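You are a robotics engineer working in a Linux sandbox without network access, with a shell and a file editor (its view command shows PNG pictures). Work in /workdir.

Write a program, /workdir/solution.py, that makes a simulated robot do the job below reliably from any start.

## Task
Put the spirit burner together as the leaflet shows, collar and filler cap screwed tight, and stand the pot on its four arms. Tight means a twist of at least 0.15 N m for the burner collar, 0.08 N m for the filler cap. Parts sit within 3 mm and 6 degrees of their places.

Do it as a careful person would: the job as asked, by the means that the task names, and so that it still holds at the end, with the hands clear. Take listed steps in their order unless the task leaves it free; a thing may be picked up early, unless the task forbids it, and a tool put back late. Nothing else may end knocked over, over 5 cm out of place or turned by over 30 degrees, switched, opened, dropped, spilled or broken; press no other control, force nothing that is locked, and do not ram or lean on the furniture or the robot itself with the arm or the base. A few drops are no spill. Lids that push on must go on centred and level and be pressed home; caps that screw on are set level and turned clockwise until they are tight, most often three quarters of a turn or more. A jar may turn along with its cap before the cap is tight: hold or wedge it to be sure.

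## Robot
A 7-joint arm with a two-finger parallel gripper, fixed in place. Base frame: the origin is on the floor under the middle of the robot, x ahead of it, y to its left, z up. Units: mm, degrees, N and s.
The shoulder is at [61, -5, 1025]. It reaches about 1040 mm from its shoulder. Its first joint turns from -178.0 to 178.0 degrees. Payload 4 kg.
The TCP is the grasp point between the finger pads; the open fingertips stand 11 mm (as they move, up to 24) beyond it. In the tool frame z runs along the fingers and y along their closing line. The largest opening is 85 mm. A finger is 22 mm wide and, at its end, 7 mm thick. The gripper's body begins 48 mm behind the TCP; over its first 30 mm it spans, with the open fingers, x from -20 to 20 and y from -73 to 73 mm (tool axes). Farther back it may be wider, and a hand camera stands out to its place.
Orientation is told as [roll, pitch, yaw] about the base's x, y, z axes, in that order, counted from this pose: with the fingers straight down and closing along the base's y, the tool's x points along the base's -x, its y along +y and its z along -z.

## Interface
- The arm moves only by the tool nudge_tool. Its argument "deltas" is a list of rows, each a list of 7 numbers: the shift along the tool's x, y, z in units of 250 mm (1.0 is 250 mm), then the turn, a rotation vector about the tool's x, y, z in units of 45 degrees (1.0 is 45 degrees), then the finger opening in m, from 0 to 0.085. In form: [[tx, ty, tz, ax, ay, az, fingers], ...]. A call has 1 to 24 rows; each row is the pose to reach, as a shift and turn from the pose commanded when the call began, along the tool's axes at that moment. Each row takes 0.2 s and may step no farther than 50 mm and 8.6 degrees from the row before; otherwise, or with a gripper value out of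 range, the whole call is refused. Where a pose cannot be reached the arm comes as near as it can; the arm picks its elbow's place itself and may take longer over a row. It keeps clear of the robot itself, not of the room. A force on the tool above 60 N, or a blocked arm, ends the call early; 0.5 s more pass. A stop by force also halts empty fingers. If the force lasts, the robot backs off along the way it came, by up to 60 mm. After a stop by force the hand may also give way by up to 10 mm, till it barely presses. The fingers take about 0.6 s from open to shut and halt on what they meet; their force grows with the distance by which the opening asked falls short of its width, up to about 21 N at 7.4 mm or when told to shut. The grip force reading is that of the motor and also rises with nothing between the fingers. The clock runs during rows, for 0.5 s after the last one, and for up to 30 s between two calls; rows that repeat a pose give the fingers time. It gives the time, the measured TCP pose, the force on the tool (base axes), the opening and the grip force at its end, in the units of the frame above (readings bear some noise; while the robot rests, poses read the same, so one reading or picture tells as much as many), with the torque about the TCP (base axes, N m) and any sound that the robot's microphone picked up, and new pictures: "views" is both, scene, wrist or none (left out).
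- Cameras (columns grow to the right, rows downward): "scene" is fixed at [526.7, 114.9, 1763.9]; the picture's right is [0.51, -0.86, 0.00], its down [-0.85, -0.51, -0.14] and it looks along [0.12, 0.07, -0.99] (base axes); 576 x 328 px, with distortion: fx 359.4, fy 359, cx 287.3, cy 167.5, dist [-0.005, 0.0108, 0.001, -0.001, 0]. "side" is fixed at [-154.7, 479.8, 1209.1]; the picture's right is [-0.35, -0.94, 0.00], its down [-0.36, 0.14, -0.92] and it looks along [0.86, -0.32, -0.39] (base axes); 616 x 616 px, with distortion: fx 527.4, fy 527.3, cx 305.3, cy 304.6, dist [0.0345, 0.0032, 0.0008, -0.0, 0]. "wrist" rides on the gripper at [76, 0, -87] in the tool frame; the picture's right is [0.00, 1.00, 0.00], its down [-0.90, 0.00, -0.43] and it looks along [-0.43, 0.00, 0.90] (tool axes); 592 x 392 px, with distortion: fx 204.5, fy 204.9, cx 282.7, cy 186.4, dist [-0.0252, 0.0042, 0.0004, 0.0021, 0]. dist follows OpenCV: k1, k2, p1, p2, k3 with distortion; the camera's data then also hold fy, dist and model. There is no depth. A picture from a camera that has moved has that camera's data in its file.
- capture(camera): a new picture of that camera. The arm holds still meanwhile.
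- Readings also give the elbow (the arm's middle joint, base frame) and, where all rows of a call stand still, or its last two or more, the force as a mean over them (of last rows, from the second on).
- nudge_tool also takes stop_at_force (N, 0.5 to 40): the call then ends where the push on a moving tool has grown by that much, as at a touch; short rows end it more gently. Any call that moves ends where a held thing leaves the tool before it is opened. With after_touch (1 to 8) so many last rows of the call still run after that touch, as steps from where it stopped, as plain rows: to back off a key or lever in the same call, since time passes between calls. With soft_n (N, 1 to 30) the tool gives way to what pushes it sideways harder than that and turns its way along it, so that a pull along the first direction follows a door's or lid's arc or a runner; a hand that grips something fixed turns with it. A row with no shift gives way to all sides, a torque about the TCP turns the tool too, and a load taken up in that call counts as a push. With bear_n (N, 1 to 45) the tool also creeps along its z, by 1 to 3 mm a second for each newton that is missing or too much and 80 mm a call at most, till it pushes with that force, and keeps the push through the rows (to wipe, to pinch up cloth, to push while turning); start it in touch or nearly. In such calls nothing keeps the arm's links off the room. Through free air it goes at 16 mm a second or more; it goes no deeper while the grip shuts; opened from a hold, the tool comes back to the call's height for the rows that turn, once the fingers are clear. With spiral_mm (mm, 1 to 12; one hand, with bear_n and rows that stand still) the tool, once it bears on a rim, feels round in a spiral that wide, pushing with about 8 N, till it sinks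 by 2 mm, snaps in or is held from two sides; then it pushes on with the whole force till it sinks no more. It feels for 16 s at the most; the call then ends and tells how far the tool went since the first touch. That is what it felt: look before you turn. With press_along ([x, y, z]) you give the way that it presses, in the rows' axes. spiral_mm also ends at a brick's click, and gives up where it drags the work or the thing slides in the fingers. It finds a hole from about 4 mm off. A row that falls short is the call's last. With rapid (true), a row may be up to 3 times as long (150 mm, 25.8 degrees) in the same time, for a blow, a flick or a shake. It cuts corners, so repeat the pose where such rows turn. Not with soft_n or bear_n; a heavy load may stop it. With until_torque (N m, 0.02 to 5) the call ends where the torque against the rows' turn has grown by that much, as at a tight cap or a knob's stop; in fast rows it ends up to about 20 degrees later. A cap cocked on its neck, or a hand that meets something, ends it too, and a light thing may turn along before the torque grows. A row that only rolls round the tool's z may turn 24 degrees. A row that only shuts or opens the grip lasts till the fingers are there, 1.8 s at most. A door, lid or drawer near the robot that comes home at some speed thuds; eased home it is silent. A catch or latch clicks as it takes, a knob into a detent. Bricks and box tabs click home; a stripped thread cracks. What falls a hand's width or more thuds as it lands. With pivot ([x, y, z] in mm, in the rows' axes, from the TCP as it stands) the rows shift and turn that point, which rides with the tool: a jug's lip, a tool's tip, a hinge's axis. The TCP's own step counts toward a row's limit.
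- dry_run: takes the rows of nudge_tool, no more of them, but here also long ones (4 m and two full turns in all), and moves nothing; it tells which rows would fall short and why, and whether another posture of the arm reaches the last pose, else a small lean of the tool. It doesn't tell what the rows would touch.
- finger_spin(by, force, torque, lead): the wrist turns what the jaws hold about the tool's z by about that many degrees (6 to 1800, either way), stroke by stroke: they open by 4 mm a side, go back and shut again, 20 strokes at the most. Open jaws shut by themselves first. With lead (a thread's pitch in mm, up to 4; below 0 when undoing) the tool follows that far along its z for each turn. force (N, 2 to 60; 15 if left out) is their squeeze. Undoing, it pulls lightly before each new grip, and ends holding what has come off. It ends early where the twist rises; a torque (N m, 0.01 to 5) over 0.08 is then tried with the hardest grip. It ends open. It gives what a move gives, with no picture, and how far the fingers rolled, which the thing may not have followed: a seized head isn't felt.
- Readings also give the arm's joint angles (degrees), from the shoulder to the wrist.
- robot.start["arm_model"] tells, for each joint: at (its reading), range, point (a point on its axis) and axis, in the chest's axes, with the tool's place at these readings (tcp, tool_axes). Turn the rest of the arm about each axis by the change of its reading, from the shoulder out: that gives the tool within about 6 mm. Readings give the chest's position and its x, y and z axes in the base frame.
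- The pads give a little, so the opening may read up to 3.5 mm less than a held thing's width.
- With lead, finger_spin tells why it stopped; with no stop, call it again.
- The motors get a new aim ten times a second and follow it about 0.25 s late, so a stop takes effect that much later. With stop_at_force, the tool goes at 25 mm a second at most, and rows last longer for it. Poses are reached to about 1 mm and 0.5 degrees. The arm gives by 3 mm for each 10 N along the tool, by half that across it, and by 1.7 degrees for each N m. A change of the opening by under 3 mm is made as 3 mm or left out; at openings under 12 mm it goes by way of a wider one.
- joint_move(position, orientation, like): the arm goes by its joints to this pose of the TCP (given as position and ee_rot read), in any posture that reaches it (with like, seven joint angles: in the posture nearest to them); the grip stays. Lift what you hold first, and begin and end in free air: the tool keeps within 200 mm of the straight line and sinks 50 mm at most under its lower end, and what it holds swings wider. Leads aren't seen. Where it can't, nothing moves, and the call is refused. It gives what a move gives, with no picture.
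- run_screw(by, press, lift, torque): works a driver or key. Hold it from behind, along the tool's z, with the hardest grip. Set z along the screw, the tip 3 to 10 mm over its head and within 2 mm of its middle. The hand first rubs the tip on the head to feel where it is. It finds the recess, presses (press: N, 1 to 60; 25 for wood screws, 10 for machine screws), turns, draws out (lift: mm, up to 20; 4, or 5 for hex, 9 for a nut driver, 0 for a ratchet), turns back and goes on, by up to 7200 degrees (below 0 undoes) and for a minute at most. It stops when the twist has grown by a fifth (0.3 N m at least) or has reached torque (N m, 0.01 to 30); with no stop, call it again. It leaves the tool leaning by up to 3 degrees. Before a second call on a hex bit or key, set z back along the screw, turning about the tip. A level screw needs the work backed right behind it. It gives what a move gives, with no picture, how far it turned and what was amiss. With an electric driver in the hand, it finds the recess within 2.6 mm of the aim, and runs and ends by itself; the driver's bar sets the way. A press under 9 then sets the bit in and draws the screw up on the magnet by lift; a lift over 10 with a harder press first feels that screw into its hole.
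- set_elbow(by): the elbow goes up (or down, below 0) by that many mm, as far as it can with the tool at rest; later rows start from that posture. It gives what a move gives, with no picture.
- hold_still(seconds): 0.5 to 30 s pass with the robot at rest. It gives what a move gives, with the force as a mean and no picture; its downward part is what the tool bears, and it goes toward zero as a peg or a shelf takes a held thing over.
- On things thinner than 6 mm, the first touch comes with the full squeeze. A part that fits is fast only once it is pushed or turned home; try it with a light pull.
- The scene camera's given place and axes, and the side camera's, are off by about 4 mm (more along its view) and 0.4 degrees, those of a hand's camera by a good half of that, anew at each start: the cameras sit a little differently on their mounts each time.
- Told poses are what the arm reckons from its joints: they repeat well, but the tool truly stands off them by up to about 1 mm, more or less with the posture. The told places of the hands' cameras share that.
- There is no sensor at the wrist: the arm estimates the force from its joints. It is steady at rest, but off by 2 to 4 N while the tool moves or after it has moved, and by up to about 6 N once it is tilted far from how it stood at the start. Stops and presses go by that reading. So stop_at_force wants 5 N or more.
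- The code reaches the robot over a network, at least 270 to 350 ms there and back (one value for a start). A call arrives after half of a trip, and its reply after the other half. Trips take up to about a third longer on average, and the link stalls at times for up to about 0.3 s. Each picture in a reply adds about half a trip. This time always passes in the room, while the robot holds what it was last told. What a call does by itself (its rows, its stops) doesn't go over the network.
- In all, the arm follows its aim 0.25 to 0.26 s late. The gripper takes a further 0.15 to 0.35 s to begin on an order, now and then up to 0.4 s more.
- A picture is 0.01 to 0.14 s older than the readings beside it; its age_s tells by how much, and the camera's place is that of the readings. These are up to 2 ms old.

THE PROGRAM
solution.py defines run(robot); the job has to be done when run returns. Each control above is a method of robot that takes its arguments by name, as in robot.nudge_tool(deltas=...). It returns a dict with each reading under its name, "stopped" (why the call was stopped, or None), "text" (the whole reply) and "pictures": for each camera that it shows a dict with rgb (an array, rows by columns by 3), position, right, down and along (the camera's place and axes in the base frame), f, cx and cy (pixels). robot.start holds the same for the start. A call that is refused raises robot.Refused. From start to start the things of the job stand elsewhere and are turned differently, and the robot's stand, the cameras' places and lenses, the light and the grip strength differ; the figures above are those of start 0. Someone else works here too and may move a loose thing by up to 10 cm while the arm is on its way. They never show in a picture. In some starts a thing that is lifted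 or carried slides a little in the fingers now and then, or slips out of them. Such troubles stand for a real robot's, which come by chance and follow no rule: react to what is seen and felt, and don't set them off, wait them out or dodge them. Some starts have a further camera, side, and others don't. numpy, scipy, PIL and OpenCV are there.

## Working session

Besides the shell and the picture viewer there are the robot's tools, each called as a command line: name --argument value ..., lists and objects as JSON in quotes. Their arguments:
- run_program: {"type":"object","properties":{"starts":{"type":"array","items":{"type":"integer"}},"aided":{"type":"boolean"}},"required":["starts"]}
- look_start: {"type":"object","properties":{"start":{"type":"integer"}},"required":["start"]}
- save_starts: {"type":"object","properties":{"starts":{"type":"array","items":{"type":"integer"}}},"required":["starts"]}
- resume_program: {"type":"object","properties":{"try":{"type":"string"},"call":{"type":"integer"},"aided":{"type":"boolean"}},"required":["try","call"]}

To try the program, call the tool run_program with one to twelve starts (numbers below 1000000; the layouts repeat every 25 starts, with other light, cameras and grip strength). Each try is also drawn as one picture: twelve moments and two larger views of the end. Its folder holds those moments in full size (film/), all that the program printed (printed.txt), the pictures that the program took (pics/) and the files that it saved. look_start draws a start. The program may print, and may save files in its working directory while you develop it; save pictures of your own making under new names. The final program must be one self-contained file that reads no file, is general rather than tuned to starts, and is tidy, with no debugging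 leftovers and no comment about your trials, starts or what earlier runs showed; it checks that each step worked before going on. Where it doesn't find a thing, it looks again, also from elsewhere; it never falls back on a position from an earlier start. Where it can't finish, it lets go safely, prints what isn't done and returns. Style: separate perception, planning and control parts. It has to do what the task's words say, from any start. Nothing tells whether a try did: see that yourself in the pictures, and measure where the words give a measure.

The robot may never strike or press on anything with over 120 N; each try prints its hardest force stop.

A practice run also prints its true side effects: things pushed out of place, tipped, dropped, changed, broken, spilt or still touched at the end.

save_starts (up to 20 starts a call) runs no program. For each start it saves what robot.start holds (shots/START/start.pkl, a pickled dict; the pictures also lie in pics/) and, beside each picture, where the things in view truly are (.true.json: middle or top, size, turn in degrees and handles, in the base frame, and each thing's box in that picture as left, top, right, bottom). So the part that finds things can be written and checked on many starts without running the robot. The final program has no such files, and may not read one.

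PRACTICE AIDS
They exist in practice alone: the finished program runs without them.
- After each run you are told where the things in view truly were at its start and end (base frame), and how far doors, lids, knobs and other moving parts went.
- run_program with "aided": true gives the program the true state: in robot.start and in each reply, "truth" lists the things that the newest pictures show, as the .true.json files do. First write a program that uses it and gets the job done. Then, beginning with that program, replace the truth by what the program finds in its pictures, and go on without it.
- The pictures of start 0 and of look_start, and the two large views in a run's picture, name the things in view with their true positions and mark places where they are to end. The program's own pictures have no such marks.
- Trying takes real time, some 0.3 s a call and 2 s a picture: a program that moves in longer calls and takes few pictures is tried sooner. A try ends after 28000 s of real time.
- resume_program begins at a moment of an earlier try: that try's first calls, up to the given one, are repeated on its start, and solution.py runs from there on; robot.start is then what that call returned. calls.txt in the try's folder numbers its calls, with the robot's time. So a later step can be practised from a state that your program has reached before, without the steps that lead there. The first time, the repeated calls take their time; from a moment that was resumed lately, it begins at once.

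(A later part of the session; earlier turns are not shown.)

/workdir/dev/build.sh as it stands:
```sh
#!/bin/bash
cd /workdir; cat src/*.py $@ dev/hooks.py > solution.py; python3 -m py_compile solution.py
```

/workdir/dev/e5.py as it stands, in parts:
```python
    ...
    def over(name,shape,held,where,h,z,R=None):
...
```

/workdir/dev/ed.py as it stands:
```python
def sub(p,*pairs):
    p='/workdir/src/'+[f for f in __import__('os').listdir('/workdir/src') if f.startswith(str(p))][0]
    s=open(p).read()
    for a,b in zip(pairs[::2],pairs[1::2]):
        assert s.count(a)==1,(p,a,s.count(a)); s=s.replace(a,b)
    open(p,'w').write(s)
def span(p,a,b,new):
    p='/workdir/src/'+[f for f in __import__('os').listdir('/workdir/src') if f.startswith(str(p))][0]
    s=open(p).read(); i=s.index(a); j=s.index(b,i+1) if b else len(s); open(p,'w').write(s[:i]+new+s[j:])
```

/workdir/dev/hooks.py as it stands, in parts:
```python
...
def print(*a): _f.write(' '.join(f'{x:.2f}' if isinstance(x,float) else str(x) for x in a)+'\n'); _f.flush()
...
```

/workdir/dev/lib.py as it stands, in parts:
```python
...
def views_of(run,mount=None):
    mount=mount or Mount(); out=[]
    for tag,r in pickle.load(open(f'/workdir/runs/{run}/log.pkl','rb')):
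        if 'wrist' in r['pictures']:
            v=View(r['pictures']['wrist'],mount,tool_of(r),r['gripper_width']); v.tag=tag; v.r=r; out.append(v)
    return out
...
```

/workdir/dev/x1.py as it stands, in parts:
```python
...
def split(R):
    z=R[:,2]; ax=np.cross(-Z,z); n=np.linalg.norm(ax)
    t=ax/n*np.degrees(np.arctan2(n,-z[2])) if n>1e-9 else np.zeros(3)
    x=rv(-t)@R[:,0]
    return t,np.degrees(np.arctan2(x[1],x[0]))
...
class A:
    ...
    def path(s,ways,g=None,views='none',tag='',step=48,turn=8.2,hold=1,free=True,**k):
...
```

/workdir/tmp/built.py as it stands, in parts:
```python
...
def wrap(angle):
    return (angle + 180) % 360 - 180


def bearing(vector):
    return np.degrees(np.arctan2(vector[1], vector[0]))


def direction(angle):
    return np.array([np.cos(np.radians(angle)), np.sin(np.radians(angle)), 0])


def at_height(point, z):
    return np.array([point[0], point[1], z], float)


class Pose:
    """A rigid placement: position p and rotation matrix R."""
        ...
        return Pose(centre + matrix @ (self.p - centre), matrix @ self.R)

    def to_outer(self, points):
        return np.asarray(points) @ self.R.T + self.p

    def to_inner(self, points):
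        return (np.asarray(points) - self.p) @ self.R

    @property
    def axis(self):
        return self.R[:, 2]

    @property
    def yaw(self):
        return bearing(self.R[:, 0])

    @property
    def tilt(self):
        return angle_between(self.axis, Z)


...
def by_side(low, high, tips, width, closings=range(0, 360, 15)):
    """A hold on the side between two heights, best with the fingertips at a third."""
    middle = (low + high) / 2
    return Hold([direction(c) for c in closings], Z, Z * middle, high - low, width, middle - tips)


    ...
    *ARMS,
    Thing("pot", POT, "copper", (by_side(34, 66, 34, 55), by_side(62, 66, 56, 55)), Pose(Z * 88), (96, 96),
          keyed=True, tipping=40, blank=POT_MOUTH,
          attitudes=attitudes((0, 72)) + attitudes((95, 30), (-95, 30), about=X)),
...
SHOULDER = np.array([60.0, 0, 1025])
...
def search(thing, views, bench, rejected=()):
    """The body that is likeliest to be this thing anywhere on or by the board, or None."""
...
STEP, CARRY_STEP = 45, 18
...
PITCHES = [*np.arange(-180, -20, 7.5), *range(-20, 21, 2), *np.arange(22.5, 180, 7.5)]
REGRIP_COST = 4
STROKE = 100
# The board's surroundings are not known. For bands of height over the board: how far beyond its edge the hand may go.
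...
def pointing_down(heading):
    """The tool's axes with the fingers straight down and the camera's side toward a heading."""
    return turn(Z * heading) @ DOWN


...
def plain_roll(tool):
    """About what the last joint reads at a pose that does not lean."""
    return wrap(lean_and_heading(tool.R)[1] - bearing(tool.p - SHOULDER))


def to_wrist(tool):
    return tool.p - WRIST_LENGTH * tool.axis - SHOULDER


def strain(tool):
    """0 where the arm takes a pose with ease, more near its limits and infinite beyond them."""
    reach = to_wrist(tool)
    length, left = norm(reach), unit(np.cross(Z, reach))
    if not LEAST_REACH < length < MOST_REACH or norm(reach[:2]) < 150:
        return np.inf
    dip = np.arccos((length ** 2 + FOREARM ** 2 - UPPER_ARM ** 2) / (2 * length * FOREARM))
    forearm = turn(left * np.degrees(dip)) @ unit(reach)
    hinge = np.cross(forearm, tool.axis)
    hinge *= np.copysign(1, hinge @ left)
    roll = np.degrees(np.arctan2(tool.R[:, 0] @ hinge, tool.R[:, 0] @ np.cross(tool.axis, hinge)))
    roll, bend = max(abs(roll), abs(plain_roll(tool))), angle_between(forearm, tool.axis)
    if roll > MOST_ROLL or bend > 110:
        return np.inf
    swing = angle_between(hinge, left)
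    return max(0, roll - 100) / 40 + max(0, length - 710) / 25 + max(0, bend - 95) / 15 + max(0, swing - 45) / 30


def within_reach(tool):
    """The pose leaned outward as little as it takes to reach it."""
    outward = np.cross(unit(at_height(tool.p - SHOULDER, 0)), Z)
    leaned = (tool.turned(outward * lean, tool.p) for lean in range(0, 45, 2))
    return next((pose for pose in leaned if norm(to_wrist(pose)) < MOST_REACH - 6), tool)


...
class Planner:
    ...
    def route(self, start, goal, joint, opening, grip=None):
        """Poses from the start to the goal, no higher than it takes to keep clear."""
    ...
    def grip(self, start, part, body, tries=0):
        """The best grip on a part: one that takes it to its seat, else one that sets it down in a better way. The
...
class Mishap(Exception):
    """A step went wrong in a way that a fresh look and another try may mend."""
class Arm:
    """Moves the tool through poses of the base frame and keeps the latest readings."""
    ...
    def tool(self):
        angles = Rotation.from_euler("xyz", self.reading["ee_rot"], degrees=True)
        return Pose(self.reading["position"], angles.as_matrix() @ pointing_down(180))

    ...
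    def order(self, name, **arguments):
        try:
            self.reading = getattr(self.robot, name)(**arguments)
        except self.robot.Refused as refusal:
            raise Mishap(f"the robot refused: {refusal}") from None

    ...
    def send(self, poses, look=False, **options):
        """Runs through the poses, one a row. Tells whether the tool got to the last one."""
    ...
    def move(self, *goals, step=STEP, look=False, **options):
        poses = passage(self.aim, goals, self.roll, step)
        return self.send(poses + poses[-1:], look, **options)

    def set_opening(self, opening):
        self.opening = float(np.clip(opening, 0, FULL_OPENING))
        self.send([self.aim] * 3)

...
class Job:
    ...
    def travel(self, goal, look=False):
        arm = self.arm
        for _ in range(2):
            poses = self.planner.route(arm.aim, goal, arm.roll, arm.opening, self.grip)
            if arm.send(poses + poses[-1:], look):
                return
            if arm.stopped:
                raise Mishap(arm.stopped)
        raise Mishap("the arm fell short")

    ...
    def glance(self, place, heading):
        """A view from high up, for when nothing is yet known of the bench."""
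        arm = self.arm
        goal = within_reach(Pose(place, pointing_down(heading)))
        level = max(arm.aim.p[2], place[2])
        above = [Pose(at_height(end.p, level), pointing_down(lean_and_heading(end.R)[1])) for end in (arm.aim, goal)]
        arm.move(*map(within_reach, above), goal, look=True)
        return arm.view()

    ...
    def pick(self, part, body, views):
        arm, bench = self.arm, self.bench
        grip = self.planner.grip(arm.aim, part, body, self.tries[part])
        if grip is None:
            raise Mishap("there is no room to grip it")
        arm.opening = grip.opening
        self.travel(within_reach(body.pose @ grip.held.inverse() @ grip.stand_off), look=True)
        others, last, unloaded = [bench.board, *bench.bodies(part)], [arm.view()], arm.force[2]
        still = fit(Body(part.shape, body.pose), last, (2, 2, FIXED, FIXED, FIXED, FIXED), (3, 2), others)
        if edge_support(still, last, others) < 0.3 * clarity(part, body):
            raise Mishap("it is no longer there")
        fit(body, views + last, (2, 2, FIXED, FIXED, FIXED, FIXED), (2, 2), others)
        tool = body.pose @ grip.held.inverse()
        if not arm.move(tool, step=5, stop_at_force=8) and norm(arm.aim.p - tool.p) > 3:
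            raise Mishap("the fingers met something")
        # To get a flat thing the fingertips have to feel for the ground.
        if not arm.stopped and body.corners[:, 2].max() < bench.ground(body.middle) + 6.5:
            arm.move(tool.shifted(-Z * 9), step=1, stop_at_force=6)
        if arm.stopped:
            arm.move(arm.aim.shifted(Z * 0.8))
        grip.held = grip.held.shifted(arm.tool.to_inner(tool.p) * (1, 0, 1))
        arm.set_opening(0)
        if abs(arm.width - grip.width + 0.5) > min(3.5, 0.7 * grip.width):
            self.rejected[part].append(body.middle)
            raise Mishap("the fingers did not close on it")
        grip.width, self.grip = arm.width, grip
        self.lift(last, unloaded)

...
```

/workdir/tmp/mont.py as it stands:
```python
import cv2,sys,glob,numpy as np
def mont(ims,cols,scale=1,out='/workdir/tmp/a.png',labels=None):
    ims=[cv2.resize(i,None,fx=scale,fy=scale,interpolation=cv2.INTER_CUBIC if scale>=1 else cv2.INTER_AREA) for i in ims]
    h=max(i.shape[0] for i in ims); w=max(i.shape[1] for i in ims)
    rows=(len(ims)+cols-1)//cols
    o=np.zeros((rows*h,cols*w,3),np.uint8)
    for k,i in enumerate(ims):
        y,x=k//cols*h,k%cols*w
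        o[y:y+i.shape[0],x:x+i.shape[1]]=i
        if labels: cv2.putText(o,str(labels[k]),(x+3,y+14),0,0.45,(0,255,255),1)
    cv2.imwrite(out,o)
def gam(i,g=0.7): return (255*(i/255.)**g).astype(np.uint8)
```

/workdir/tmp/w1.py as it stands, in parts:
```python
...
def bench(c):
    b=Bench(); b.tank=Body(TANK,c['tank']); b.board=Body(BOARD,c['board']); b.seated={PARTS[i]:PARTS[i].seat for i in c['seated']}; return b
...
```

```bash
cd /workdir; head -13 runs/022_start208/log.txt | cut -c1-200; echo; grep -n "" runs/022_start205/log.txt | grep -E '#1(1[5-9]|2[0-9]|3[0-3]) ' | sed -E 's/F \[[^w]*w/w/' | cut -c1-200; cat > tmp/j1.py <<'E'
import glob,re,numpy as np
for f in sorted(glob.glob('/workdir/runs/02[0-2]*/log.txt')+glob.glob('/workdir/runs/01[89]*/log.txt')):
    J=[];oor=0
    for l in open(f):
        m=re.search(r'\[((?:-?\d+, ){6}-?\d+)\]',l)
        if m and l.startswith('  #'): J.append([int(x) for x in m.group(1).split(',')]); oor+='out of reach' in l
    J=np.array(J); print(f.split('/')[-2],J[0].tolist(),'j1',J[:,0].min(),J[:,0].max(),'j2',J[:,1].min(),J[:,1].max(),'j3',J[:,2].min(),J[:,2].max(),'j5',J[:,4].min(),J[:,4].max(),'j6',J[:,5].min(),J[:,5].max(),'oor',oor)
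E
python3 tmp/j1.py
```

```text
  #0 0s start 0  [492.8, -37.3, 1073.4] [0.0, 0.0, 0.0] F [0.0, 0.0, 0.0] [0.0, 0.0, 0.0] w 85.30 0.10 [127, -42, 87, 83, 43, 97, 146]  pic0
  #1 5s nudge 22  [515.9, 258.7, 1074.5] [0.0, 0.5, -118.3] F [-2.3, -1.7, 1.4] [0.06, -0.32, -0.02] w 85.30 0.10 [175, -50, 92, 63, 53, 104, -1]  pic1 out of reach, approached as far as the arm can: 
  #2 6s nudge 9  [516.4, 258.4, 1075.0] [-0.1, 0.5, -118.7] F [-2.7, -0.7, 0.0] [-0.02, -0.25, -0.12] w 85.30 0.10 [175, -51, 90, 63, 54, 106, -2]  pic2 out of reach, approached as far as the arm can:
  #3 7s nudge 9  [520.4, 256.8, 1076.2] [0.0, 0.5, -120.1] F [-4.6, -0.5, 0.6] [-0.12, -0.4, -0.19] w 85.30 0.00 [175, -51, 91, 62, 54, 106, -3]  pic3 out of reach, approached as far as the arm can: r
  #4 9s nudge 12  [520.6, 255.6, 1076.1] [0.0, 0.5, -120.0] F [-4.0, -0.1, -0.1] [-0.08, -0.42, -0.05] w 85.30 0.00 [175, -52, 89, 62, 56, 107, -3]  pic4 out of reach, approached as far as the arm can
  #5 10s nudge 17  [522.4, 255.3, 1076.3] [0.0, 0.5, -119.6] F [-3.8, -0.9, 0.7] [-0.05, -0.44, -0.09] w 85.30 0.10 [175, -52, 89, 62, 56, 107, -2]  pic5 out of reach, approached as far as the arm can
  #6 12s nudge 23  [524.2, 254.7, 1077.9] [0.0, 0.5, -121.4] F [-3.5, -1.9, -0.2] [0.11, -0.4, -0.06] w 85.30 0.10 [176, -52, 90, 61, 56, 107, -4]  pic6 out of reach, approached as far as the arm can:
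tank [540.53 341.71 733.38] -44.42 0.80 [ 75.13  -1.07 -84.27]
  #7 17s nudge 7  [582.4, 53.6, 945.7] [-0.3, 0.3, -134.9] F [-4.0, -0.9, 1.4] [-0.04, -0.51, -0.04] w 85.30 0.10 [148, -61, 92, 80, 61, 93, -3]  pic7
  #8 19s nudge 5  [473.4, 162.1, 945.3] [-0.1, 0.2, -134.9] F [-1.0, -2.7, 0.9] [0.38, -0.05, -0.13] w 85.30 0.10 [154, -55, 89, 97, 55, 86, -26]  pic8
  #9 20s nudge 5  [364.1, 269.2, 945.5] [0.3, 0.0, -134.9] F [-0.6, -2.5, 2.1] [0.35, -0.07, -0.01] w 85.30 0.00 [170, -49, 91, 104, 51, 80, -46]  pic9
  #10 22s nudge 5  [338.8, 296.4, 946.7] [0.0, 0.4, -134.7] F [-2.5, -2.5, 0.5] [0.35, -0.2, -0.11] w 85.30 0.10 [175, -48, 92, 104, 50, 79, -50]  pic10 out of reach, approached as far as the arm can:
  #11 23s nudge 4  [338.4, 297.2, 946.8] [-0.1, 0.4, -134.8] F [-2.3, -2.7, 0.9] [0.44, -0.18, -0.22] w 85.30 0.10 [175, -49, 91, 104, 50, 80, -50]  pic11 out of reach, approached as far as the arm ca

166:  #115 416s nudge 5  [608.3, 424.2, 780.5] [-0.1, 44.9, -133.2] w 20.30 22.70 [24, 54, -14, 100, 7, -16, 11]  
167:  #116 422s nudge 20  [464.2, 352.7, 790.9] [-0.1, -34.9, -60.0] w 20.30 22.60 [61, 58, 6, 72, 28, 70, 49]  pic53
169:  #117 424s nudge 8 {'stop_at_force': 8} [464.1, 353.4, 772.2] [-0.1, -34.8, -60.0] w 20.30 23.10 [62, 60, 7, 72, 26, 68, 48]  
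170:  #118 427s nudge 7 {'stop_at_force': 7} [464.6, 353.3, 765.7] [-0.1, -34.9, -60.0] w 20.30 22.60 [62, 60, 7, 72, 26, 67, 48]  
171:  #119 429s nudge 3  [464.6, 353.3, 765.9] [-0.1, -34.9, -60.0] w 30.40 0.00 [62, 60, 7, 72, 26, 67, 48]  
172:  #120 430s nudge 5  [453.0, 373.1, 797.7] [-0.1, -34.8, -60.0] w 30.40 0.00 [63, 59, 7, 69, 26, 72, 49]  
174:  #121 433s nudge 7  [560.0, 366.5, 803.2] [0.3, -0.1, -59.9] w 85.00 0.10 [31, 56, -11, 64, 10, 61, 78]  pic54
175:  #122 435s nudge 5  [405.4, 276.4, 803.6] [0.0, -0.2, -59.9] w 85.00 0.10 [31, 38, -12, 106, 12, 38, 71]  pic55
176:  #123 439s nudge 13  [456.9, 215.4, 803.4] [0.0, 0.0, -149.8] w 85.00 0.20 [36, 38, 12, 104, -12, 39, 13]  pic56
179:  #124 445s nudge 16  [485.4, 313.8, 795.7] [-0.1, -35.4, 120.5] w 35.70 0.00 [26, 53, 16, 87, -53, 66, -42]  pic57
181:  #125 448s nudge 9 {'stop_at_force': 8} [474.9, 333.4, 764.7] [-0.1, -35.4, 120.5] w 35.70 0.10 [28, 55, 14, 88, -55, 62, -40]  
182:  #126 449s nudge 3  [475.1, 333.3, 765.0] [-0.1, -35.4, 120.6] w 20.60 22.70 [28, 55, 14, 88, -55, 62, -40]  
183:  #127 451s nudge 5  [474.6, 332.8, 794.7] [-0.1, -35.4, 120.6] w 20.60 22.70 [28, 52, 15, 88, -53, 64, -43]  
184:  #128 457s nudge 21  [457.1, 335.5, 789.1] [-0.2, 42.3, -150.3] w 20.60 23.00 [25, 48, -30, 131, -37, -48, 30]  pic58
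186:  #129 459s nudge 8 {'stop_at_force': 8} [458.0, 335.4, 770.3] [-0.2, 42.4, -150.3] w 20.60 23.10 [25, 52, -29, 130, -34, -51, 29]  
187:  #130 462s nudge 7 {'stop_at_force': 7} [457.9, 335.6, 764.4] [-0.3, 42.5, -150.3] w 20.60 22.80 [25, 53, -29, 130, -34, -52, 28]  
188:  #131 463s nudge 3  [457.6, 335.3, 764.0] [-0.3, 42.5, -150.3] w 30.80 0.00 [25, 53, -29, 131, -33, -52, 28]  
189:  #132 465s nudge 5  [434.9, 322.9, 792.1] [-0.3, 42.5, -150.3] w 30.80 0.10 [25, 48, -31, 135, -36, -52, 28]  
191:  #133 469s nudge 8  [493.7, 356.6, 803.0] [-0.1, 0.1, -149.7] w 84.70 0.10 [17, 57, -44, 79, -138, -61, 142]  pic59
018_start102 [52, 16, -2, 87, 0, 77, 126] j1 -6 78 j2 13 70 j3 -38 50 j5 -42 32 j6 23 103 oor 0
018_start107 [-19, 24, -60, 90, 21, 79, 137] j1 -19 58 j2 20 70 j3 -60 23 j5 -22 50 j6 12 100 oor 0
018_start109 [28, 15, -15, 85, 4, 80, 136] j1 -16 77 j2 15 68 j3 -42 42 j5 -34 34 j6 -5 94 oor 0
018_start111 [1, 12, 18, 86, -4, 82, -163] j1 -11 58 j2 12 69 j3 -51 22 j5 -19 49 j6 -6 94 oor 0
018_start113 [-37, 28, -63, 83, 25, 84, 154] j1 -37 57 j2 22 68 j3 -63 12 j5 -21 53 j6 33 94 oor 0
018_start114 [-6, 26, -43, 90, 19, 72, 140] j1 -6 58 j2 26 73 j3 -43 33 j5 -26 33 j6 -18 103 oor 0
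018_start115 [10, 28, 38, 79, -17, 79, -151] j1 -5 68 j2 21 72 j3 -39 38 j5 -19 36 j6 26 94 oor 0
018_start116 [-37, 31, -65, 84, 28, 83, 152] j1 -37 62 j2 17 64 j3 -65 27 j5 -25 57 j6 28 90 oor 0
018_start118 [-31, 25, -70, 82, 24, 88, 142] j1 -31 56 j2 25 76 j3 -70 21 j5 -20 61 j6 33 97 oor 0
018_start120 [48, 17, -2, 91, 1, 72, 129] j1 16 70 j2 17 72 j3 -43 43 j5 -38 41 j6 -7 100 oor 0
018_start121 [25, 30, 44, 83, -21, 75, -160] j1 -3 58 j2 20 77 j3 -54 44 j5 -26 38 j6 14 97 oor 0
018_start122 [88, 19, 9, 79, -3, 82, 102] j1 -2 88 j2 19 79 j3 -55 54 j5 -58 52 j6 -18 104 oor 0
019_start125 [11, 7, 34, 92, -4, 82, -156] j1 -6 50 j2 7 67 j3 -32 34 j5 -20 31 j6 23 103 oor 0
019_start126 [60, 17, -2, 85, 1, 79, 118] j1 -13 84 j2 13 62 j3 -41 49 j5 -50 42 j6 19 91 oor 0
019_start128 [22, 27, -16, 78, 7, 76, 142] j1 -7 71 j2 19 65 j3 -34 41 j5 -44 31 j6 35 106 oor 0
019_start129 [-11, 25, -47, 78, 18, 84, 145] j1 -11 96 j2 15 73 j3 -58 47 j5 -30 54 j6 -29 105 oor 0
019_start130 [48, 16, -4, 86, 1, 78, 128] j1 -28 71 j2 13 76 j3 -60 48 j5 -51 42 j6 -24 105 oor 0
019_start131 [17, 28, -24, 73, 11, 82, 140] j1 -18 70 j2 13 74 j3 -41 52 j5 -50 31 j6 -46 96 oor 0
019_start133 [12, 15, 34, 92, -8, 76, -157] j1 -4 79 j2 15 80 j3 -42 50 j5 -41 39 j6 -26 98 oor 0
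019_start134 [75, 20, -2, 87, 1, 73, 103] j1 -20 80 j2 20 68 j3 -52 51 j5 -48 49 j6 -7 98 oor 0
019_start135 [-47, 45, -97, 90, 45, 95, 133] j1 -47 51 j2 16 76 j3 -97 26 j5 -26 58 j6 -6 101 oor 0
019_start137 [-43, 23, -80, 89, 23, 87, 143] j1 -43 62 j2 23 76 j3 -80 18 j5 -17 54 j6 44 104 oor 0
019_start138 [55, 15, -3, 97, 1, 68, 122] j1 6 74 j2 15 83 j3 -23 66 j5 -56 23 j6 -36 108 oor 0
019_start142 [-44, 26, -81, 89, 26, 87, 142] j1 -44 72 j2 20 86 j3 -81 48 j5 -41 52 j6 -22 99 oor 0
020_start144 [18, 27, -22, 68, 10, 87, 141] j1 -21 88 j2 14 83 j3 -67 47 j5 -24 56 j6 -34 106 oor 0
020_start145 [26, 18, -15, 97, 5, 66, 138] j1 -16 94 j2 18 82 j3 -65 47 j5 -29 56 j6 -20 106 oor 0
020_start147 [-31, 23, -69, 84, 22, 88, 143] j1 -31 69 j2 23 86 j3 -69 34 j5 -17 56 j6 -33 104 oor 0
020_start148 [62, 20, -4, 93, 1, 67, 113] j1 -6 90 j2 19 71 j3 -36 46 j5 -74 31 j6 -30 93 oor 0
020_start149 [60, 23, 2, 80, -1, 77, 122] j1 -28 87 j2 14 67 j3 -59 57 j5 -50 47 j6 24 98 oor 0
020_start150 [-37, 25, -64, 91, 23, 78, 150] j1 -37 54 j2 25 89 j3 -64 34 j5 -31 73 j6 30 106 oor 0
020_start152 [48, 15, 0, 85, 0, 80, 132] j1 -28 72 j2 13 75 j3 -60 49 j5 -41 49 j6 14 102 oor 0
020_start157 [35, 10, -8, 90, 2, 80, 137] j1 -19 67 j2 10 66 j3 -51 38 j5 -33 47 j6 -29 96 oor 0
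020_start159 [80, 21, 1, 90, 0, 69, 100] j1 -19 88 j2 19 67 j3 -62 51 j5 -44 49 j6 -4 100 oor 0
020_start161 [82, 23, 2, 79, -1, 78, 100] j1 -18 90 j2 19 68 j3 -61 52 j5 -45 52 j6 -9 95 oor 0
020_start164 [2, 12, 18, 86, -4, 82, -164] j1 -11 60 j2 12 78 j3 -58 24 j5 -22 52 j6 18 100 oor 0
020_start168 [62, 17, -4, 81, 1, 82, 114] j1 -5 64 j2 17 74 j3 -47 32 j5 -43 44 j6 34 100 oor 0
021_start170 [62, 19, -1, 92, 0, 70, 117] j1 -2 73 j2 19 87 j3 -51 46 j5 -41 38 j6 -20 101 oor 0
021_start172 [33, 27, -7, 75, 3, 78, 140] j1 -6 78 j2 25 93 j3 -67 39 j5 -44 50 j6 -16 107 oor 0
021_start173 [74, 20, -5, 84, 2, 76, 100] j1 -27 78 j2 19 84 j3 -66 47 j5 -42 76 j6 -17 95 oor 0
021_start174 [66, 18, 0, 88, 0, 74, 114] j1 -20 83 j2 14 75 j3 -53 54 j5 -52 45 j6 -49 104 oor 0
021_start175 [-28, 35, -52, 80, 28, 79, 155] j1 -28 48 j2 25 76 j3 -52 32 j5 -27 38 j6 45 103 oor 0
021_start177 [55, 17, 0, 89, 0, 74, 126] j1 -28 74 j2 13 70 j3 -67 51 j5 -42 54 j6 22 95 oor 0
021_start180 [-23, 23, -60, 86, 20, 82, 143] j1 -23 65 j2 13 72 j3 -60 44 j5 -35 49 j6 -28 99 oor 0
021_start184 [21, 31, 44, 85, -22, 74, -154] j1 -15 67 j2 20 75 j3 -47 44 j5 -22 41 j6 4 100 oor 0
021_start188 [-49, 39, -92, 85, 39, 95, 140] j1 -49 65 j2 22 90 j3 -92 23 j5 -16 77 j6 -21 105 oor 0
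021_start189 [-27, 36, -53, 81, 29, 77, 153] j1 -27 58 j2 26 72 j3 -53 16 j5 -14 37 j6 -11 100 oor 0
021_start193 [4, 15, -31, 83, 8, 84, 145] j1 -48 56 j2 15 110 j3 -68 23 j5 -26 52 j6 33 101 oor 0
021_start194 [11, 20, 31, 84, -10, 79, -160] j1 -16 86 j2 14 81 j3 -50 47 j5 -34 50 j6 -33 103 oor 0
022_start200 [65, 15, 0, 81, 0, 84, 114] j1 -5 65 j2 15 75 j3 -27 45 j5 -41 24 j6 28 102 oor 0
022_start201 [60, 17, 0, 89, 0, 73, 121] j1 -2 87 j2 13 67 j3 -38 50 j5 -54 32 j6 30 97 oor 0
022_start202 [62, 17, -4, 81, 1, 83, 113] j1 -8 75 j2 13 81 j3 -40 50 j5 -42 34 j6 9 116 oor 0
022_start203 [65, 18, 0, 89, 0, 72, 115] j1 -4 81 j2 18 66 j3 -36 54 j5 -52 31 j6 36 103 oor 0
022_start204 [62, 19, -1, 92, 0, 69, 118] j1 -18 84 j2 14 76 j3 -57 50 j5 -59 22 j6 -4 106 oor 0
022_start205 [-32, 36, -54, 80, 29, 78, 158] j1 -32 63 j2 16 94 j3 -118 18 j5 -143 48 j6 -118 89 oor 39
022_start206 [14, 17, 51, 90, -13, 79, -141] j1 -19 83 j2 14 82 j3 -61 52 j5 -40 41 j6 -42 96 oor 0
022_start207 [33, 26, -6, 71, 3, 83, 142] j1 -9 72 j2 20 70 j3 -42 42 j5 -49 37 j6 12 100 oor 0
022_start208 [127, -42, 87, 83, 43, 97, 146] j1 127 176 j2 -74 -42 j3 81 98 j5 43 75 j6 76 107 oor 111
022_start209 [41, 16, -4, 90, 1, 74, 135] j1 -7 75 j2 16 68 j3 -46 44 j5 -42 34 j6 13 105 oor 0
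022_start210 [-3, 29, 37, 82, -17, 75, -139] j1 -15 49 j2 15 78 j3 -46 37 j5 -24 40 j6 -6 106 oor 0
022_start211 [15, 30, 42, 83, -20, 75, -151] j1 -18 58 j2 20 83 j3 -48 42 j5 -33 40 j6 -6 96 oor 0
```

```bash
cd /workdir; n=$(grep -n "===== pot$" runs/022_start211/log.txt | head -1 | cut -d: -f1); tail -n +$n runs/022_start211/log.txt | sed -E "s/\[(-?[0-9]+, ){6}-?[0-9]+\]//; s/F \[[^w]*w/w/; s/nudge //; s/, / /g" | grep -v 'w 8[45].* pic' | cut -c1-170 | head -70; ls runs/022_start211/film | head -20
```

```text
===== pot
   FOUND pot err [-0.2  0.  -0.1] tilt 0/0 0.48 0.76
   grip seat [-5.23  0.   53.29] 174.00 55 69
  #249 914s 9  [704.6 308.9 846.1] [0.0 5.8 177.6] w 69.30 0.10   pic116
   still [ 0.01 -0.07  0.  ] 0.81
  #250 918s 13 {'stop_at_force': 8} [710.5 308.3 790.4] [0.0 5.9 177.5] w 69.30 0.00   
  #251 920s 3  [710.6 308.3 790.6] [0.0 5.9 177.5] w 54.90 20.70   
  #252 922s 5  [710.8 308.5 820.2] [0.0 5.9 177.5] w 54.90 21.00   
  #253 925s 19  [701.6 310.4 926.1] [0.2 5.8 -178.5] w 0.00 0.20  STOP stopped in row 7: the held thing left the tool; the commanded pose is now the measured one pic117 h
pot: stopped in row 7: the held thing left the tool; the commanded pose is now the measured one
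===== pot
  #254 927s 3  [701.8 310.4 926.1] [0.2 5.9 -178.6] w 64.80 0.10   
  #255 930s 7  [696.0 310.1 982.5] [-0.5 7.6 -178.7] w 64.80 0.00   
  #256 931s 2  [695.9 310.1 982.2] [-0.5 7.6 -178.7] w 64.80 0.00   
   tank moved [-0.02  0.4  -0.  ] -0.06 0.77
   SITS [-0.16  5.24 -1.48] 9.91 0.23 False
pot: it does not sit in its place
   tank moved [-0.42  0.03 -0.  ] 0.18 0.77
   stock: pot err [ 0.  -0.1 10.6] tilt 94/93 !!! MISSING []
===== pot
   FOUND pot err [-4.4  0.8  4.4] tilt 90/93 !!! 0.62 0.42
pot: there is no room to grip it
===== pot
  #270 987s 3  [731.4 275.2 865.8] [-5.3 13.9 179.3] w 84.90 0.00   
   tank moved [-0.18 -0.01  0.  ] 0.14 0.76
   stock:  MISSING []
===== pot
   FOUND pot err [41.9 58.1 -0.4] tilt 93/93 !!! 0.67 0.38
   tank moved [0.   0.08 0.  ] 0.05 0.76
   stock:  MISSING []
   FOUND pot err [-2.6 -0.2  1.6] tilt 94/93 0.63 0.46
pot: there is no room to grip it
===== pot
  #293 1080s 4  [729.3 273.4 866.2] [-5.3 14.1 179.3] w 84.90 0.10   
   tank moved [-0.38 -0.03 -0.  ] 0.12 0.77
   stock:  MISSING []
===== pot
   FOUND pot err [-3.6 -0.2  2.6] tilt 93/93 0.64 0.40
   tank moved [-0.26 -0.15  0.  ] 0.18 0.76
   stock:  MISSING []
   FOUND pot err [-2.8 -0.1  0.7] tilt 94/93 0.64 0.45
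   grip board [-64.43   0.   -14.43] 60.00 55 63
  #316 1174s 7  [792.2 296.9 845.0] [-6.3 26.1 138.1] w 62.70 0.00   pic175
   still [ 0.37  0.07 -0.  ] 0.49
  #317 1180s 18 {'stop_at_force': 8} [825.2 279.6 773.6] [-6.3 26.1 138.1] w 62.70 0.10   
  #318 1182s 3  [826.3 280.5 779.9] [-6.3 26.0 138.1] w 50.10 20.80   
pot: the fingers did not close on it
===== pot
  #319 1185s 3  [825.1 280.7 777.1] [-6.1 25.9 138.5] w 64.50 0.00   
  #320 1187s 7  [800.5 292.4 826.2] [-6.2 26.0 138.4] w 64.50 0.00   
   tank moved [-0.2   0.05  0.  ] 0.13 0.76
   stock:  MISSING ['pot']
===== pot
   tank moved [-0.36 -0.05 -0.  ] 0.12 0.78
   stock:  MISSING []
   FOUND pot err [-3.6  0.7  4.1] tilt 91/93 0.62 0.43
pot: there is no room to grip it
===== pot
  #340 1273s 4  [731.3 272.2 866.1] [-5.0 14.2 179.5] w 85.20 0.00   
   tank moved [-0.08 -0.1   0.  ] 0.19 0.76
   stock:  MISSING []
===== pot
   FOUND pot err [-0.3 -0.2 -0.3] tilt 93/93 0.63 0.62
   grip board [-64.43   0.   -14.43] 60.00 55 63
  #352 1326s 7  [795.3 294.9 844.0] [-6.4 26.5 140.8] w 63.30 0.10   pic206
   still [ 0.2  -0.09  0.  ] 0.74
  #353 1330s 18 {'stop_at_force': 8} [829.4 279.0 771.6] [-6.4 26.5 140.8] w 63.30 0.10   
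  #354 1333s 3  [831.2 279.6 779.6] [-6.7 26.8 140.6] w 48.00 20.90   
pot: the fingers did not close on it
===== pot
00_0s.png
01_41s.png
02_101s.png
03_133s.png
04_195s.png
05_305s.png
06_453s.png
07_640s.png
08_876s.png
09_1027s.png
10_1200s.png
11_1378s.png
```

View /workdir/runs/022_start211/film.png

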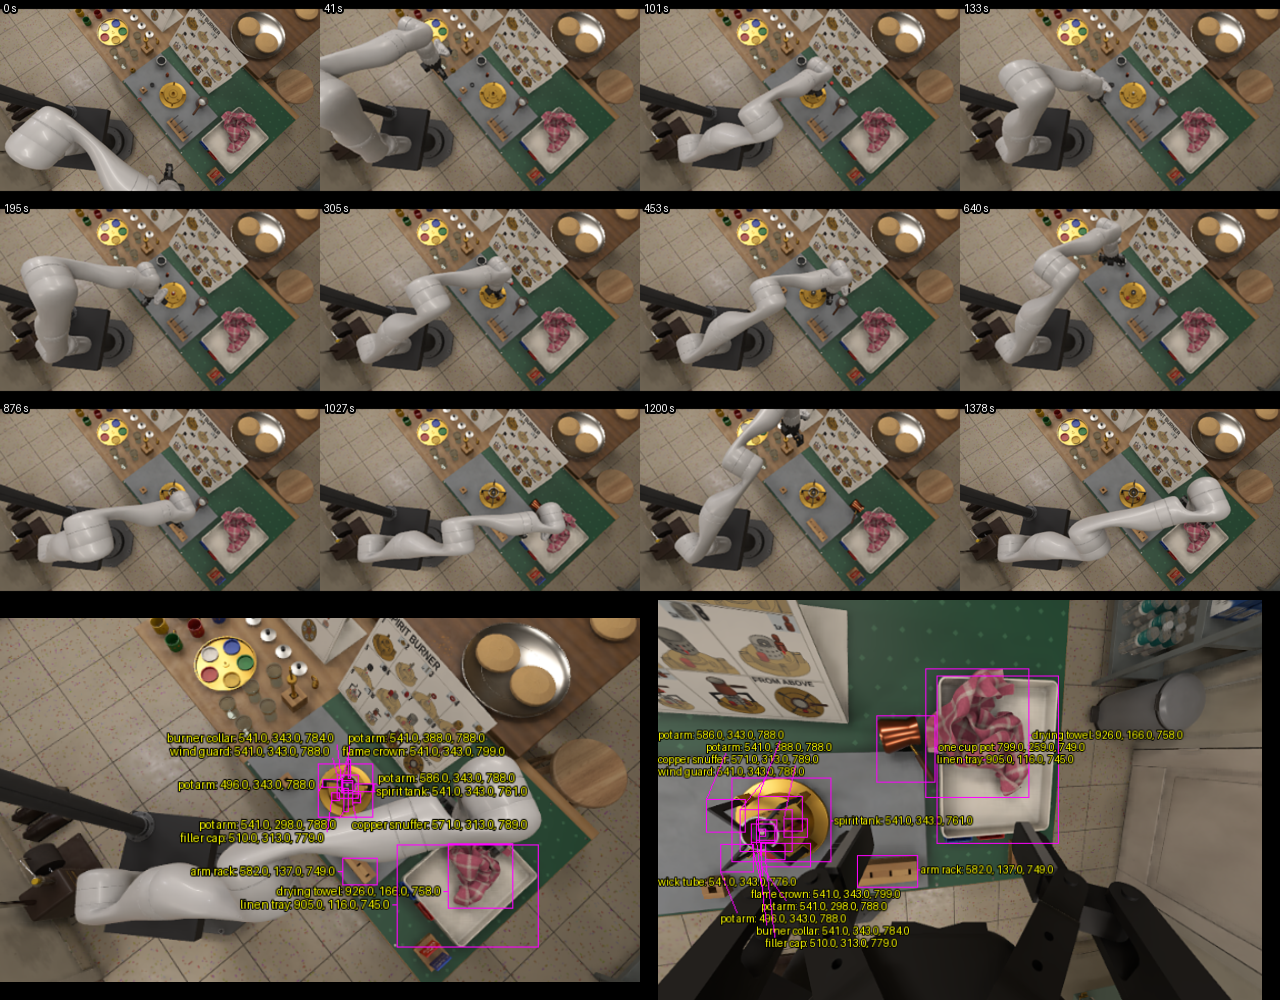

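```bash
cd /workdir; grep -E '#(316|317|318|319|352|353|354|355) ' runs/022_start211/log.txt | cut -c1-220; cd tmp; cat > w22.py <<'E'
import sys; sys.path.insert(0,'/workdir/dev')
from lib import *
V=views_of('022_start211'); ims=[]
for v in V:
    n=v.r['n']
    if n in (316,352,349,350,351):
        t=[t for t in v.r['truth'] if t['name']=='one cup pot']; print(n,t)
        ims.append(cv2.resize(gam(np.ascontiguousarray(v.rgb[...,::-1]),0.8),None,fx=1.2,fy=1.2))
cv2.imwrite('a.png',np.vstack([np.hstack(ims[:2]),np.hstack(ims[-2:])]))
E
python3 w22.py
```

```text
  #316 1174s nudge 7  [792.2, 296.9, 845.0] [-6.3, 26.1, 138.1] F [2.5, -0.7, 0.6] [0.31, 0.26, 0.02] w 62.70 0.00 [29, 71, -9, 27, 33, 70, -79]  pic175
  #317 1180s nudge 18 {'stop_at_force': 8} [825.2, 279.6, 773.6] [-6.3, 26.1, 138.1] F [0.7, -1.6, 1.5] [0.45, 0.18, 0.01] w 62.70 0.10 [27, 82, -8, 15, 32, 70, -75]  
  #318 1182s nudge 3  [826.3, 280.5, 779.9] [-6.3, 26.0, 138.1] F [-0.44, -0.63, 4.27] [0.2, -0.21, -0.13] w 50.10 20.80 [27, 83, -8, 12, 32, 72, -74]  
  #319 1185s nudge 3  [825.1, 280.7, 777.1] [-6.1, 25.9, 138.5] F [-0.4, -1.1, 2.24] [0.29, 0.21, 0.05] w 64.50 0.00 [27, 82, -8, 13, 32, 71, -74]  
  #352 1326s nudge 7  [795.3, 294.9, 844.0] [-6.4, 26.5, 140.8] F [2.2, 0.2, -0.5] [0.12, 0.21, -0.15] w 63.30 0.10 [28, 70, -10, 30, 35, 67, -78]  pic206
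  #353 1330s nudge 18 {'stop_at_force': 8} [829.4, 279.0, 771.6] [-6.4, 26.5, 140.8] F [0.8, 0.5, 1.2] [-0.05, 0.28, -0.08] w 63.30 0.10 [26, 81, -10, 18, 34, 67, -74]  
  #354 1333s nudge 3  [831.2, 279.6, 779.6] [-6.7, 26.8, 140.6] F [0.74, 0.13, 6.01] [0.03, 0.17, -0.03] w 48.00 20.90 [27, 80, -10, 18, 34, 67, -74]  
  #355 1336s nudge 3  [831.3, 280.1, 779.7] [-6.8, 27.0, 140.6] F [-0.03, 0.08, 2.0] [0.1, -0.07, -0.06] w 62.10 0.20 [27, 80, -9, 18, 34, 67, -74]  
316 [{'name': 'one cup pot', 'centre': [788.0, 268.0, 750.0], 'size': [133.0, 62.0, 82.0], 'yaw': -126.0, 'tilt': 93, 'foot_top_z': [711.0, 790.0]}]
349 [{'name': 'one cup pot', 'centre': [790.0, 266.0, 750.0], 'size': [133.0, 62.0, 82.0], 'yaw': -126.0, 'tilt': 93, 'foot_top_z': [711.0, 790.0]}]
350 [{'name': 'one cup pot', 'centre': [790.0, 266.0, 750.0], 'size': [133.0, 62.0, 82.0], 'yaw': -126.0, 'tilt': 93, 'foot_top_z': [711.0, 790.0]}]
351 [{'name': 'one cup pot', 'centre': [790.0, 266.0, 750.0], 'size': [133.0, 62.0, 82.0], 'yaw': -126.0, 'tilt': 93, 'foot_top_z': [711.0, 790.0]}]
352 [{'name': 'one cup pot', 'centre': [790.0, 266.0, 750.0], 'size': [133.0, 62.0, 82.0], 'yaw': -126.0, 'tilt': 93, 'foot_top_z': [711.0, 790.0]}]
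```

View /workdir/tmp/a.png

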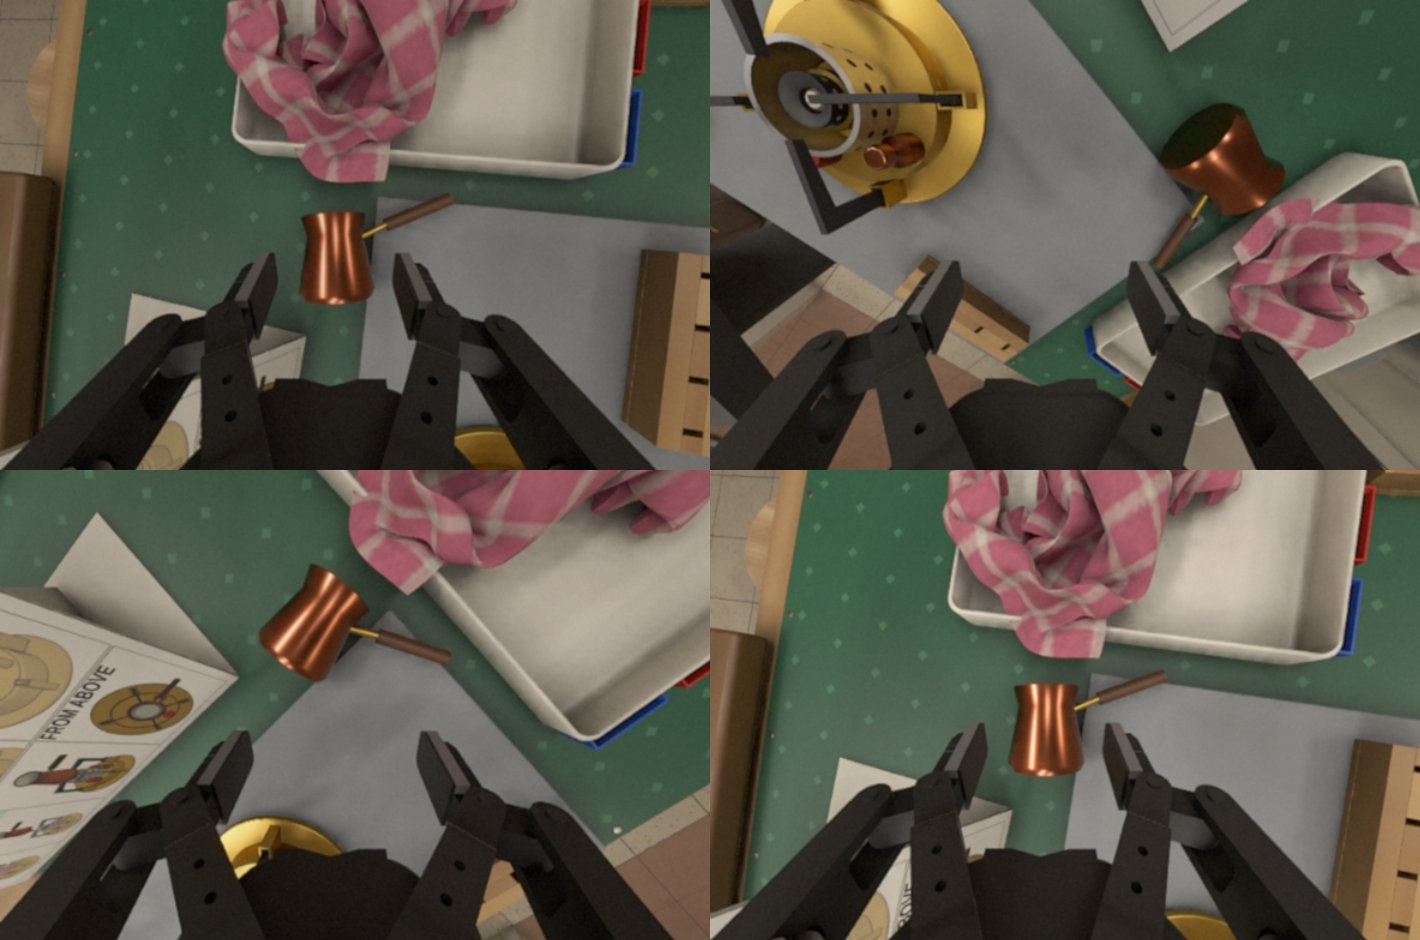

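```bash
cd /workdir; cat > tmp/ed29.py <<'E'
import sys; sys.path.insert(0,'dev')
from ed import *
sub(2,'''(by_side(34, 66, 34, 55), by_side(62, 66, 56, 55)), Pose(Z * 88), (96, 96),
          keyed=True,''','''(by_side(34, 66, 34, 55), by_side(8, 32, 10, 61), by_side(62, 66, 56, 55)),
          Pose(Z * 88), (96, 96), keyed=True,''')
sub(5,'''    hinge = np.cross(forearm, tool.axis)
    hinge *= np.copysign(1, hinge @ left)
''','''    hinge = np.cross(forearm, tool.axis)
    sense = np.copysign(1, hinge @ left)
    hinge *= sense
''','''    return max(0, roll - 100) / 40 + max(0, length - 710) / 25 + max(0, bend - 95) / 15 + max(0, swing - 45) / 30
''','''    excesses = (roll - 100) / 40, (length - 710) / 25, (bend - 95) / 15, (-sense * bend - 10) / 25, (swing - 45) / 30
    return sum(max(0, excess) for excess in excesses)


def plain_posture(tool):
    """About what the joints read at a pose when the elbow is up and neither shoulder nor wrist is turned over."""
    return np.array([bearing(to_wrist(tool)), 45, 0, 80, 0, 50, plain_roll(tool)])
''','''REGRIP_COST = 4
''','''POSTURE_LEEWAY = (100, 75, 102, 80, 95, 120, 360)
REGRIP_COST = 4
''')
sub(7,'''    @property
    def stopped(self):''','''    @property
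    def contorted(self):
        return (np.abs(self.reading["joint angles"] - plain_posture(self.tool)) > POSTURE_LEEWAY).any()

    @property
    def stopped(self):''',
'''    def set_opening(''','''    def unwind(self, level, heading):
        """Rises to a level in free air and there goes over into the plain posture, facing a heading."""
        self.move(within_reach(Pose(at_height(self.aim.p, level), self.aim.R)), step=CARRY_STEP)
        for reach in (450, 520, 380):
            goal = Pose(at_height(SHOULDER + direction(heading) * reach, level), pointing_down(heading))
            with contextlib.suppress(Mishap):
                self.order("joint_move", position=goal.p.tolist(), orientation=[0, 0, float(wrap(heading - 180))],
                           like=plain_posture(goal).tolist())
                break
        self.aim = self.tool

    def set_opening(''')
sub(8,'''        for _ in range(2):
            poses = self.planner.route(arm.aim, goal, arm.roll, arm.opening, self.grip)
            if arm.send(poses + poses[-1:], look):
                return
            if arm.stopped:
                raise Mishap(arm.stopped)
''','''        for may_unwind in (True, True, False):
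            poses = self.planner.route(arm.aim, goal, arm.roll, arm.opening, self.grip)
            arrived = arm.send(poses + poses[-1:], look)
            if arm.stopped:
                raise Mishap(arm.stopped)
            if may_unwind and arm.contorted:
                arm.unwind(self.bench.level + 340, bearing(self.bench.board.pose.p - SHOULDER))
            elif arrived:
                return
''','''        goal = within_reach(Pose(place, pointing_down(heading)))
        level = max(arm.aim.p[2], place[2])
''','''        goal = within_reach(Pose(place, pointing_down(heading)))
        level = max(arm.aim.p[2], place[2])
        if arm.contorted:
            arm.unwind(level, bearing(arm.aim.p - SHOULDER))
''','''> min(3.5, 0.7 * grip.width):''','''> min(3 + grip.width / 25, 0.7 * grip.width):''')
E
python3 tmp/ed29.py; cat > dev/e10.py <<'E'


def run(robot):
    arm=Arm(robot); print('contorted',arm.contorted,plain_posture(arm.tool))
    arm.unwind(1077,bearing(arm.aim.p-SHOULDER)); print('contorted',arm.contorted,plain_posture(arm.tool))
E
dev/build.sh dev/e10.py; sed -n 130,136p runs/022_start205/calls.txt | cut -c1-150
```

```text
130 461.6 s nudge_tool
131 463.4 s nudge_tool
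132 465.3 s nudge_tool
133 469.1 s nudge_tool
134 471.1 s nudge_tool
135 474.0 s nudge_tool
136 478.2 s nudge_tool
```

run_program --starts '[208]' --aided true

```text
start 208: the program ran to its end; ended at 10 s after 2 calls; force stops 0; side effects: none; picture: runs/023_start208/film.png
truly, at the start (base frame, mm): spirit tank middle [541.0, 343.0, 761.0], turned -45.0 degrees; wick tube middle [361.0, 354.0, 767.0], turned -45.0 degrees; fibre seal middle [394.0, 271.0, 739.0], turned 162.0 degrees; flame crown middle [479.0, 241.0, 743.0], turned 91.0 degrees; wind guard middle [419.0, 493.0, 756.0], turned -81.0 degrees; copper snuffer middle [694.0, 395.0, 737.0], turned -31.0 degrees; pot arm middle [558.0, 193.0, 779.0], turned -135.0 degrees; pot arm middle [585.0, 166.0, 779.0], turned -135.0 degrees; pot arm middle [612.0, 139.0, 779.0], turned -135.0 degrees; pot arm middle [639.0, 113.0, 779.0], turned -135.0 degrees; one cup pot middle [711.0, 244.0, 778.0], turned -37.0 degrees; burner collar middle [304.0, 457.0, 746.0], turned 15.0 degrees; filler cap middle [460.0, 416.0, 747.0], turned 132.0 degrees; arm rack middle [583.0, 138.0, 749.0], turned -45.0 degrees; dry tag middle [798.0, -76.0, 767.0], turned 45.0 degrees
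truly, at the end (base frame, mm): spirit tank middle [541.0, 343.0, 761.0], turned -45.0 degrees; wick tube middle [361.0, 354.0, 767.0], turned -45.0 degrees; fibre seal middle [394.0, 271.0, 739.0], turned 162.0 degrees; flame crown middle [479.0, 241.0, 743.0], turned 91.0 degrees; wind guard middle [419.0, 493.0, 756.0], turned -81.0 degrees; copper snuffer middle [694.0, 395.0, 737.0], turned -31.0 degrees; pot arm middle [558.0, 193.0, 779.0], turned -135.0 degrees; pot arm middle [585.0, 166.0, 779.0], turned -135.0 degrees; pot arm middle [612.0, 139.0, 779.0], turned -135.0 degrees; pot arm middle [639.0, 113.0, 779.0], turned -135.0 degrees; one cup pot middle [711.0, 244.0, 778.0], turned -37.0 degrees; burner collar middle [304.0, 457.0, 746.0], turned 15.0 degrees; filler cap middle [460.0, 416.0, 747.0], turned 132.0 degrees; arm rack middle [583.0, 138.0, 749.0], turned -45.0 degrees; dry tag middle [798.0, -76.0, 767.0], turned 45.0 degrees; clean tag middle [826.0, -105.0, 767.0], turned 45.0 degrees
```

resume_program --try "022_start205" --call 149 --aided true

```text
start 205: the program ran to its end; ended at 522 s after 2 calls; force stops 0; side effects: none; picture: runs/024_start205/film.png
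truly, at the start (base frame, mm): spirit tank middle [576.0, 237.0, 761.0], turned -45.0 degrees; wick tube middle [396.0, 247.0, 767.0], turned -45.0 degrees; fibre seal middle [473.0, 139.0, 739.0], turned 56.0 degrees; flame crown middle [499.0, 332.0, 743.0], turned -96.0 degrees; wind guard middle [470.0, 450.0, 756.0], turned -33.0 degrees; copper snuffer middle [686.0, 320.0, 745.0], turned -100.0 degrees; pot arm middle [593.0, 87.0, 779.0], turned -135.0 degrees; pot arm middle [620.0, 60.0, 779.0], turned -135.0 degrees; pot arm middle [647.0, 33.0, 779.0], turned -135.0 degrees; pot arm middle [674.0, 6.0, 779.0], turned -135.0 degrees; one cup pot middle [776.0, 191.0, 778.0], turned 148.0 degrees; burner collar middle [307.0, 366.0, 741.0], turned 51.0 degrees; filler cap middle [618.0, 435.0, 735.0], turned 119.0 degrees; arm rack middle [619.0, 32.0, 749.0], turned -45.0 degrees; grey work board middle [559.0, 219.0, 731.0], turned -45.0 degrees; wick block middle [396.0, 247.0, 747.0], turned -45.0 degrees
truly, at the end (base frame, mm): spirit tank middle [576.0, 237.0, 761.0], turned -45.0 degrees; wick tube middle [576.0, 237.0, 776.0], turned -60.0 degrees; fibre seal middle [576.0, 237.0, 787.0], turned 63.0 degrees; flame crown middle [576.0, 238.0, 799.0], turned -115.0 degrees; wind guard middle [470.0, 450.0, 756.0], turned -33.0 degrees; copper snuffer middle [686.0, 320.0, 745.0], turned -100.0 degrees; pot arm middle [594.0, 87.0, 779.0], turned -135.0 degrees; pot arm middle [620.0, 60.0, 779.0], turned -135.0 degrees; pot arm middle [647.0, 34.0, 779.0], turned -135.0 degrees; pot arm middle [674.0, 7.0, 779.0], turned -135.0 degrees; one cup pot middle [776.0, 191.0, 778.0], turned 148.0 degrees; burner collar middle [576.0, 237.0,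 784.0], turned 39.0 degrees; filler cap middle [453.0, 325.0, 747.0], turned 50.0 degrees; wick block middle [396.0, 247.0, 747.0], turned -45.0 degrees; grey work board middle [559.0, 219.0, 731.0], turned -45.0 degrees; carrier stem middle [385.0, 527.0, 820.0], turned -45.0 degrees
```

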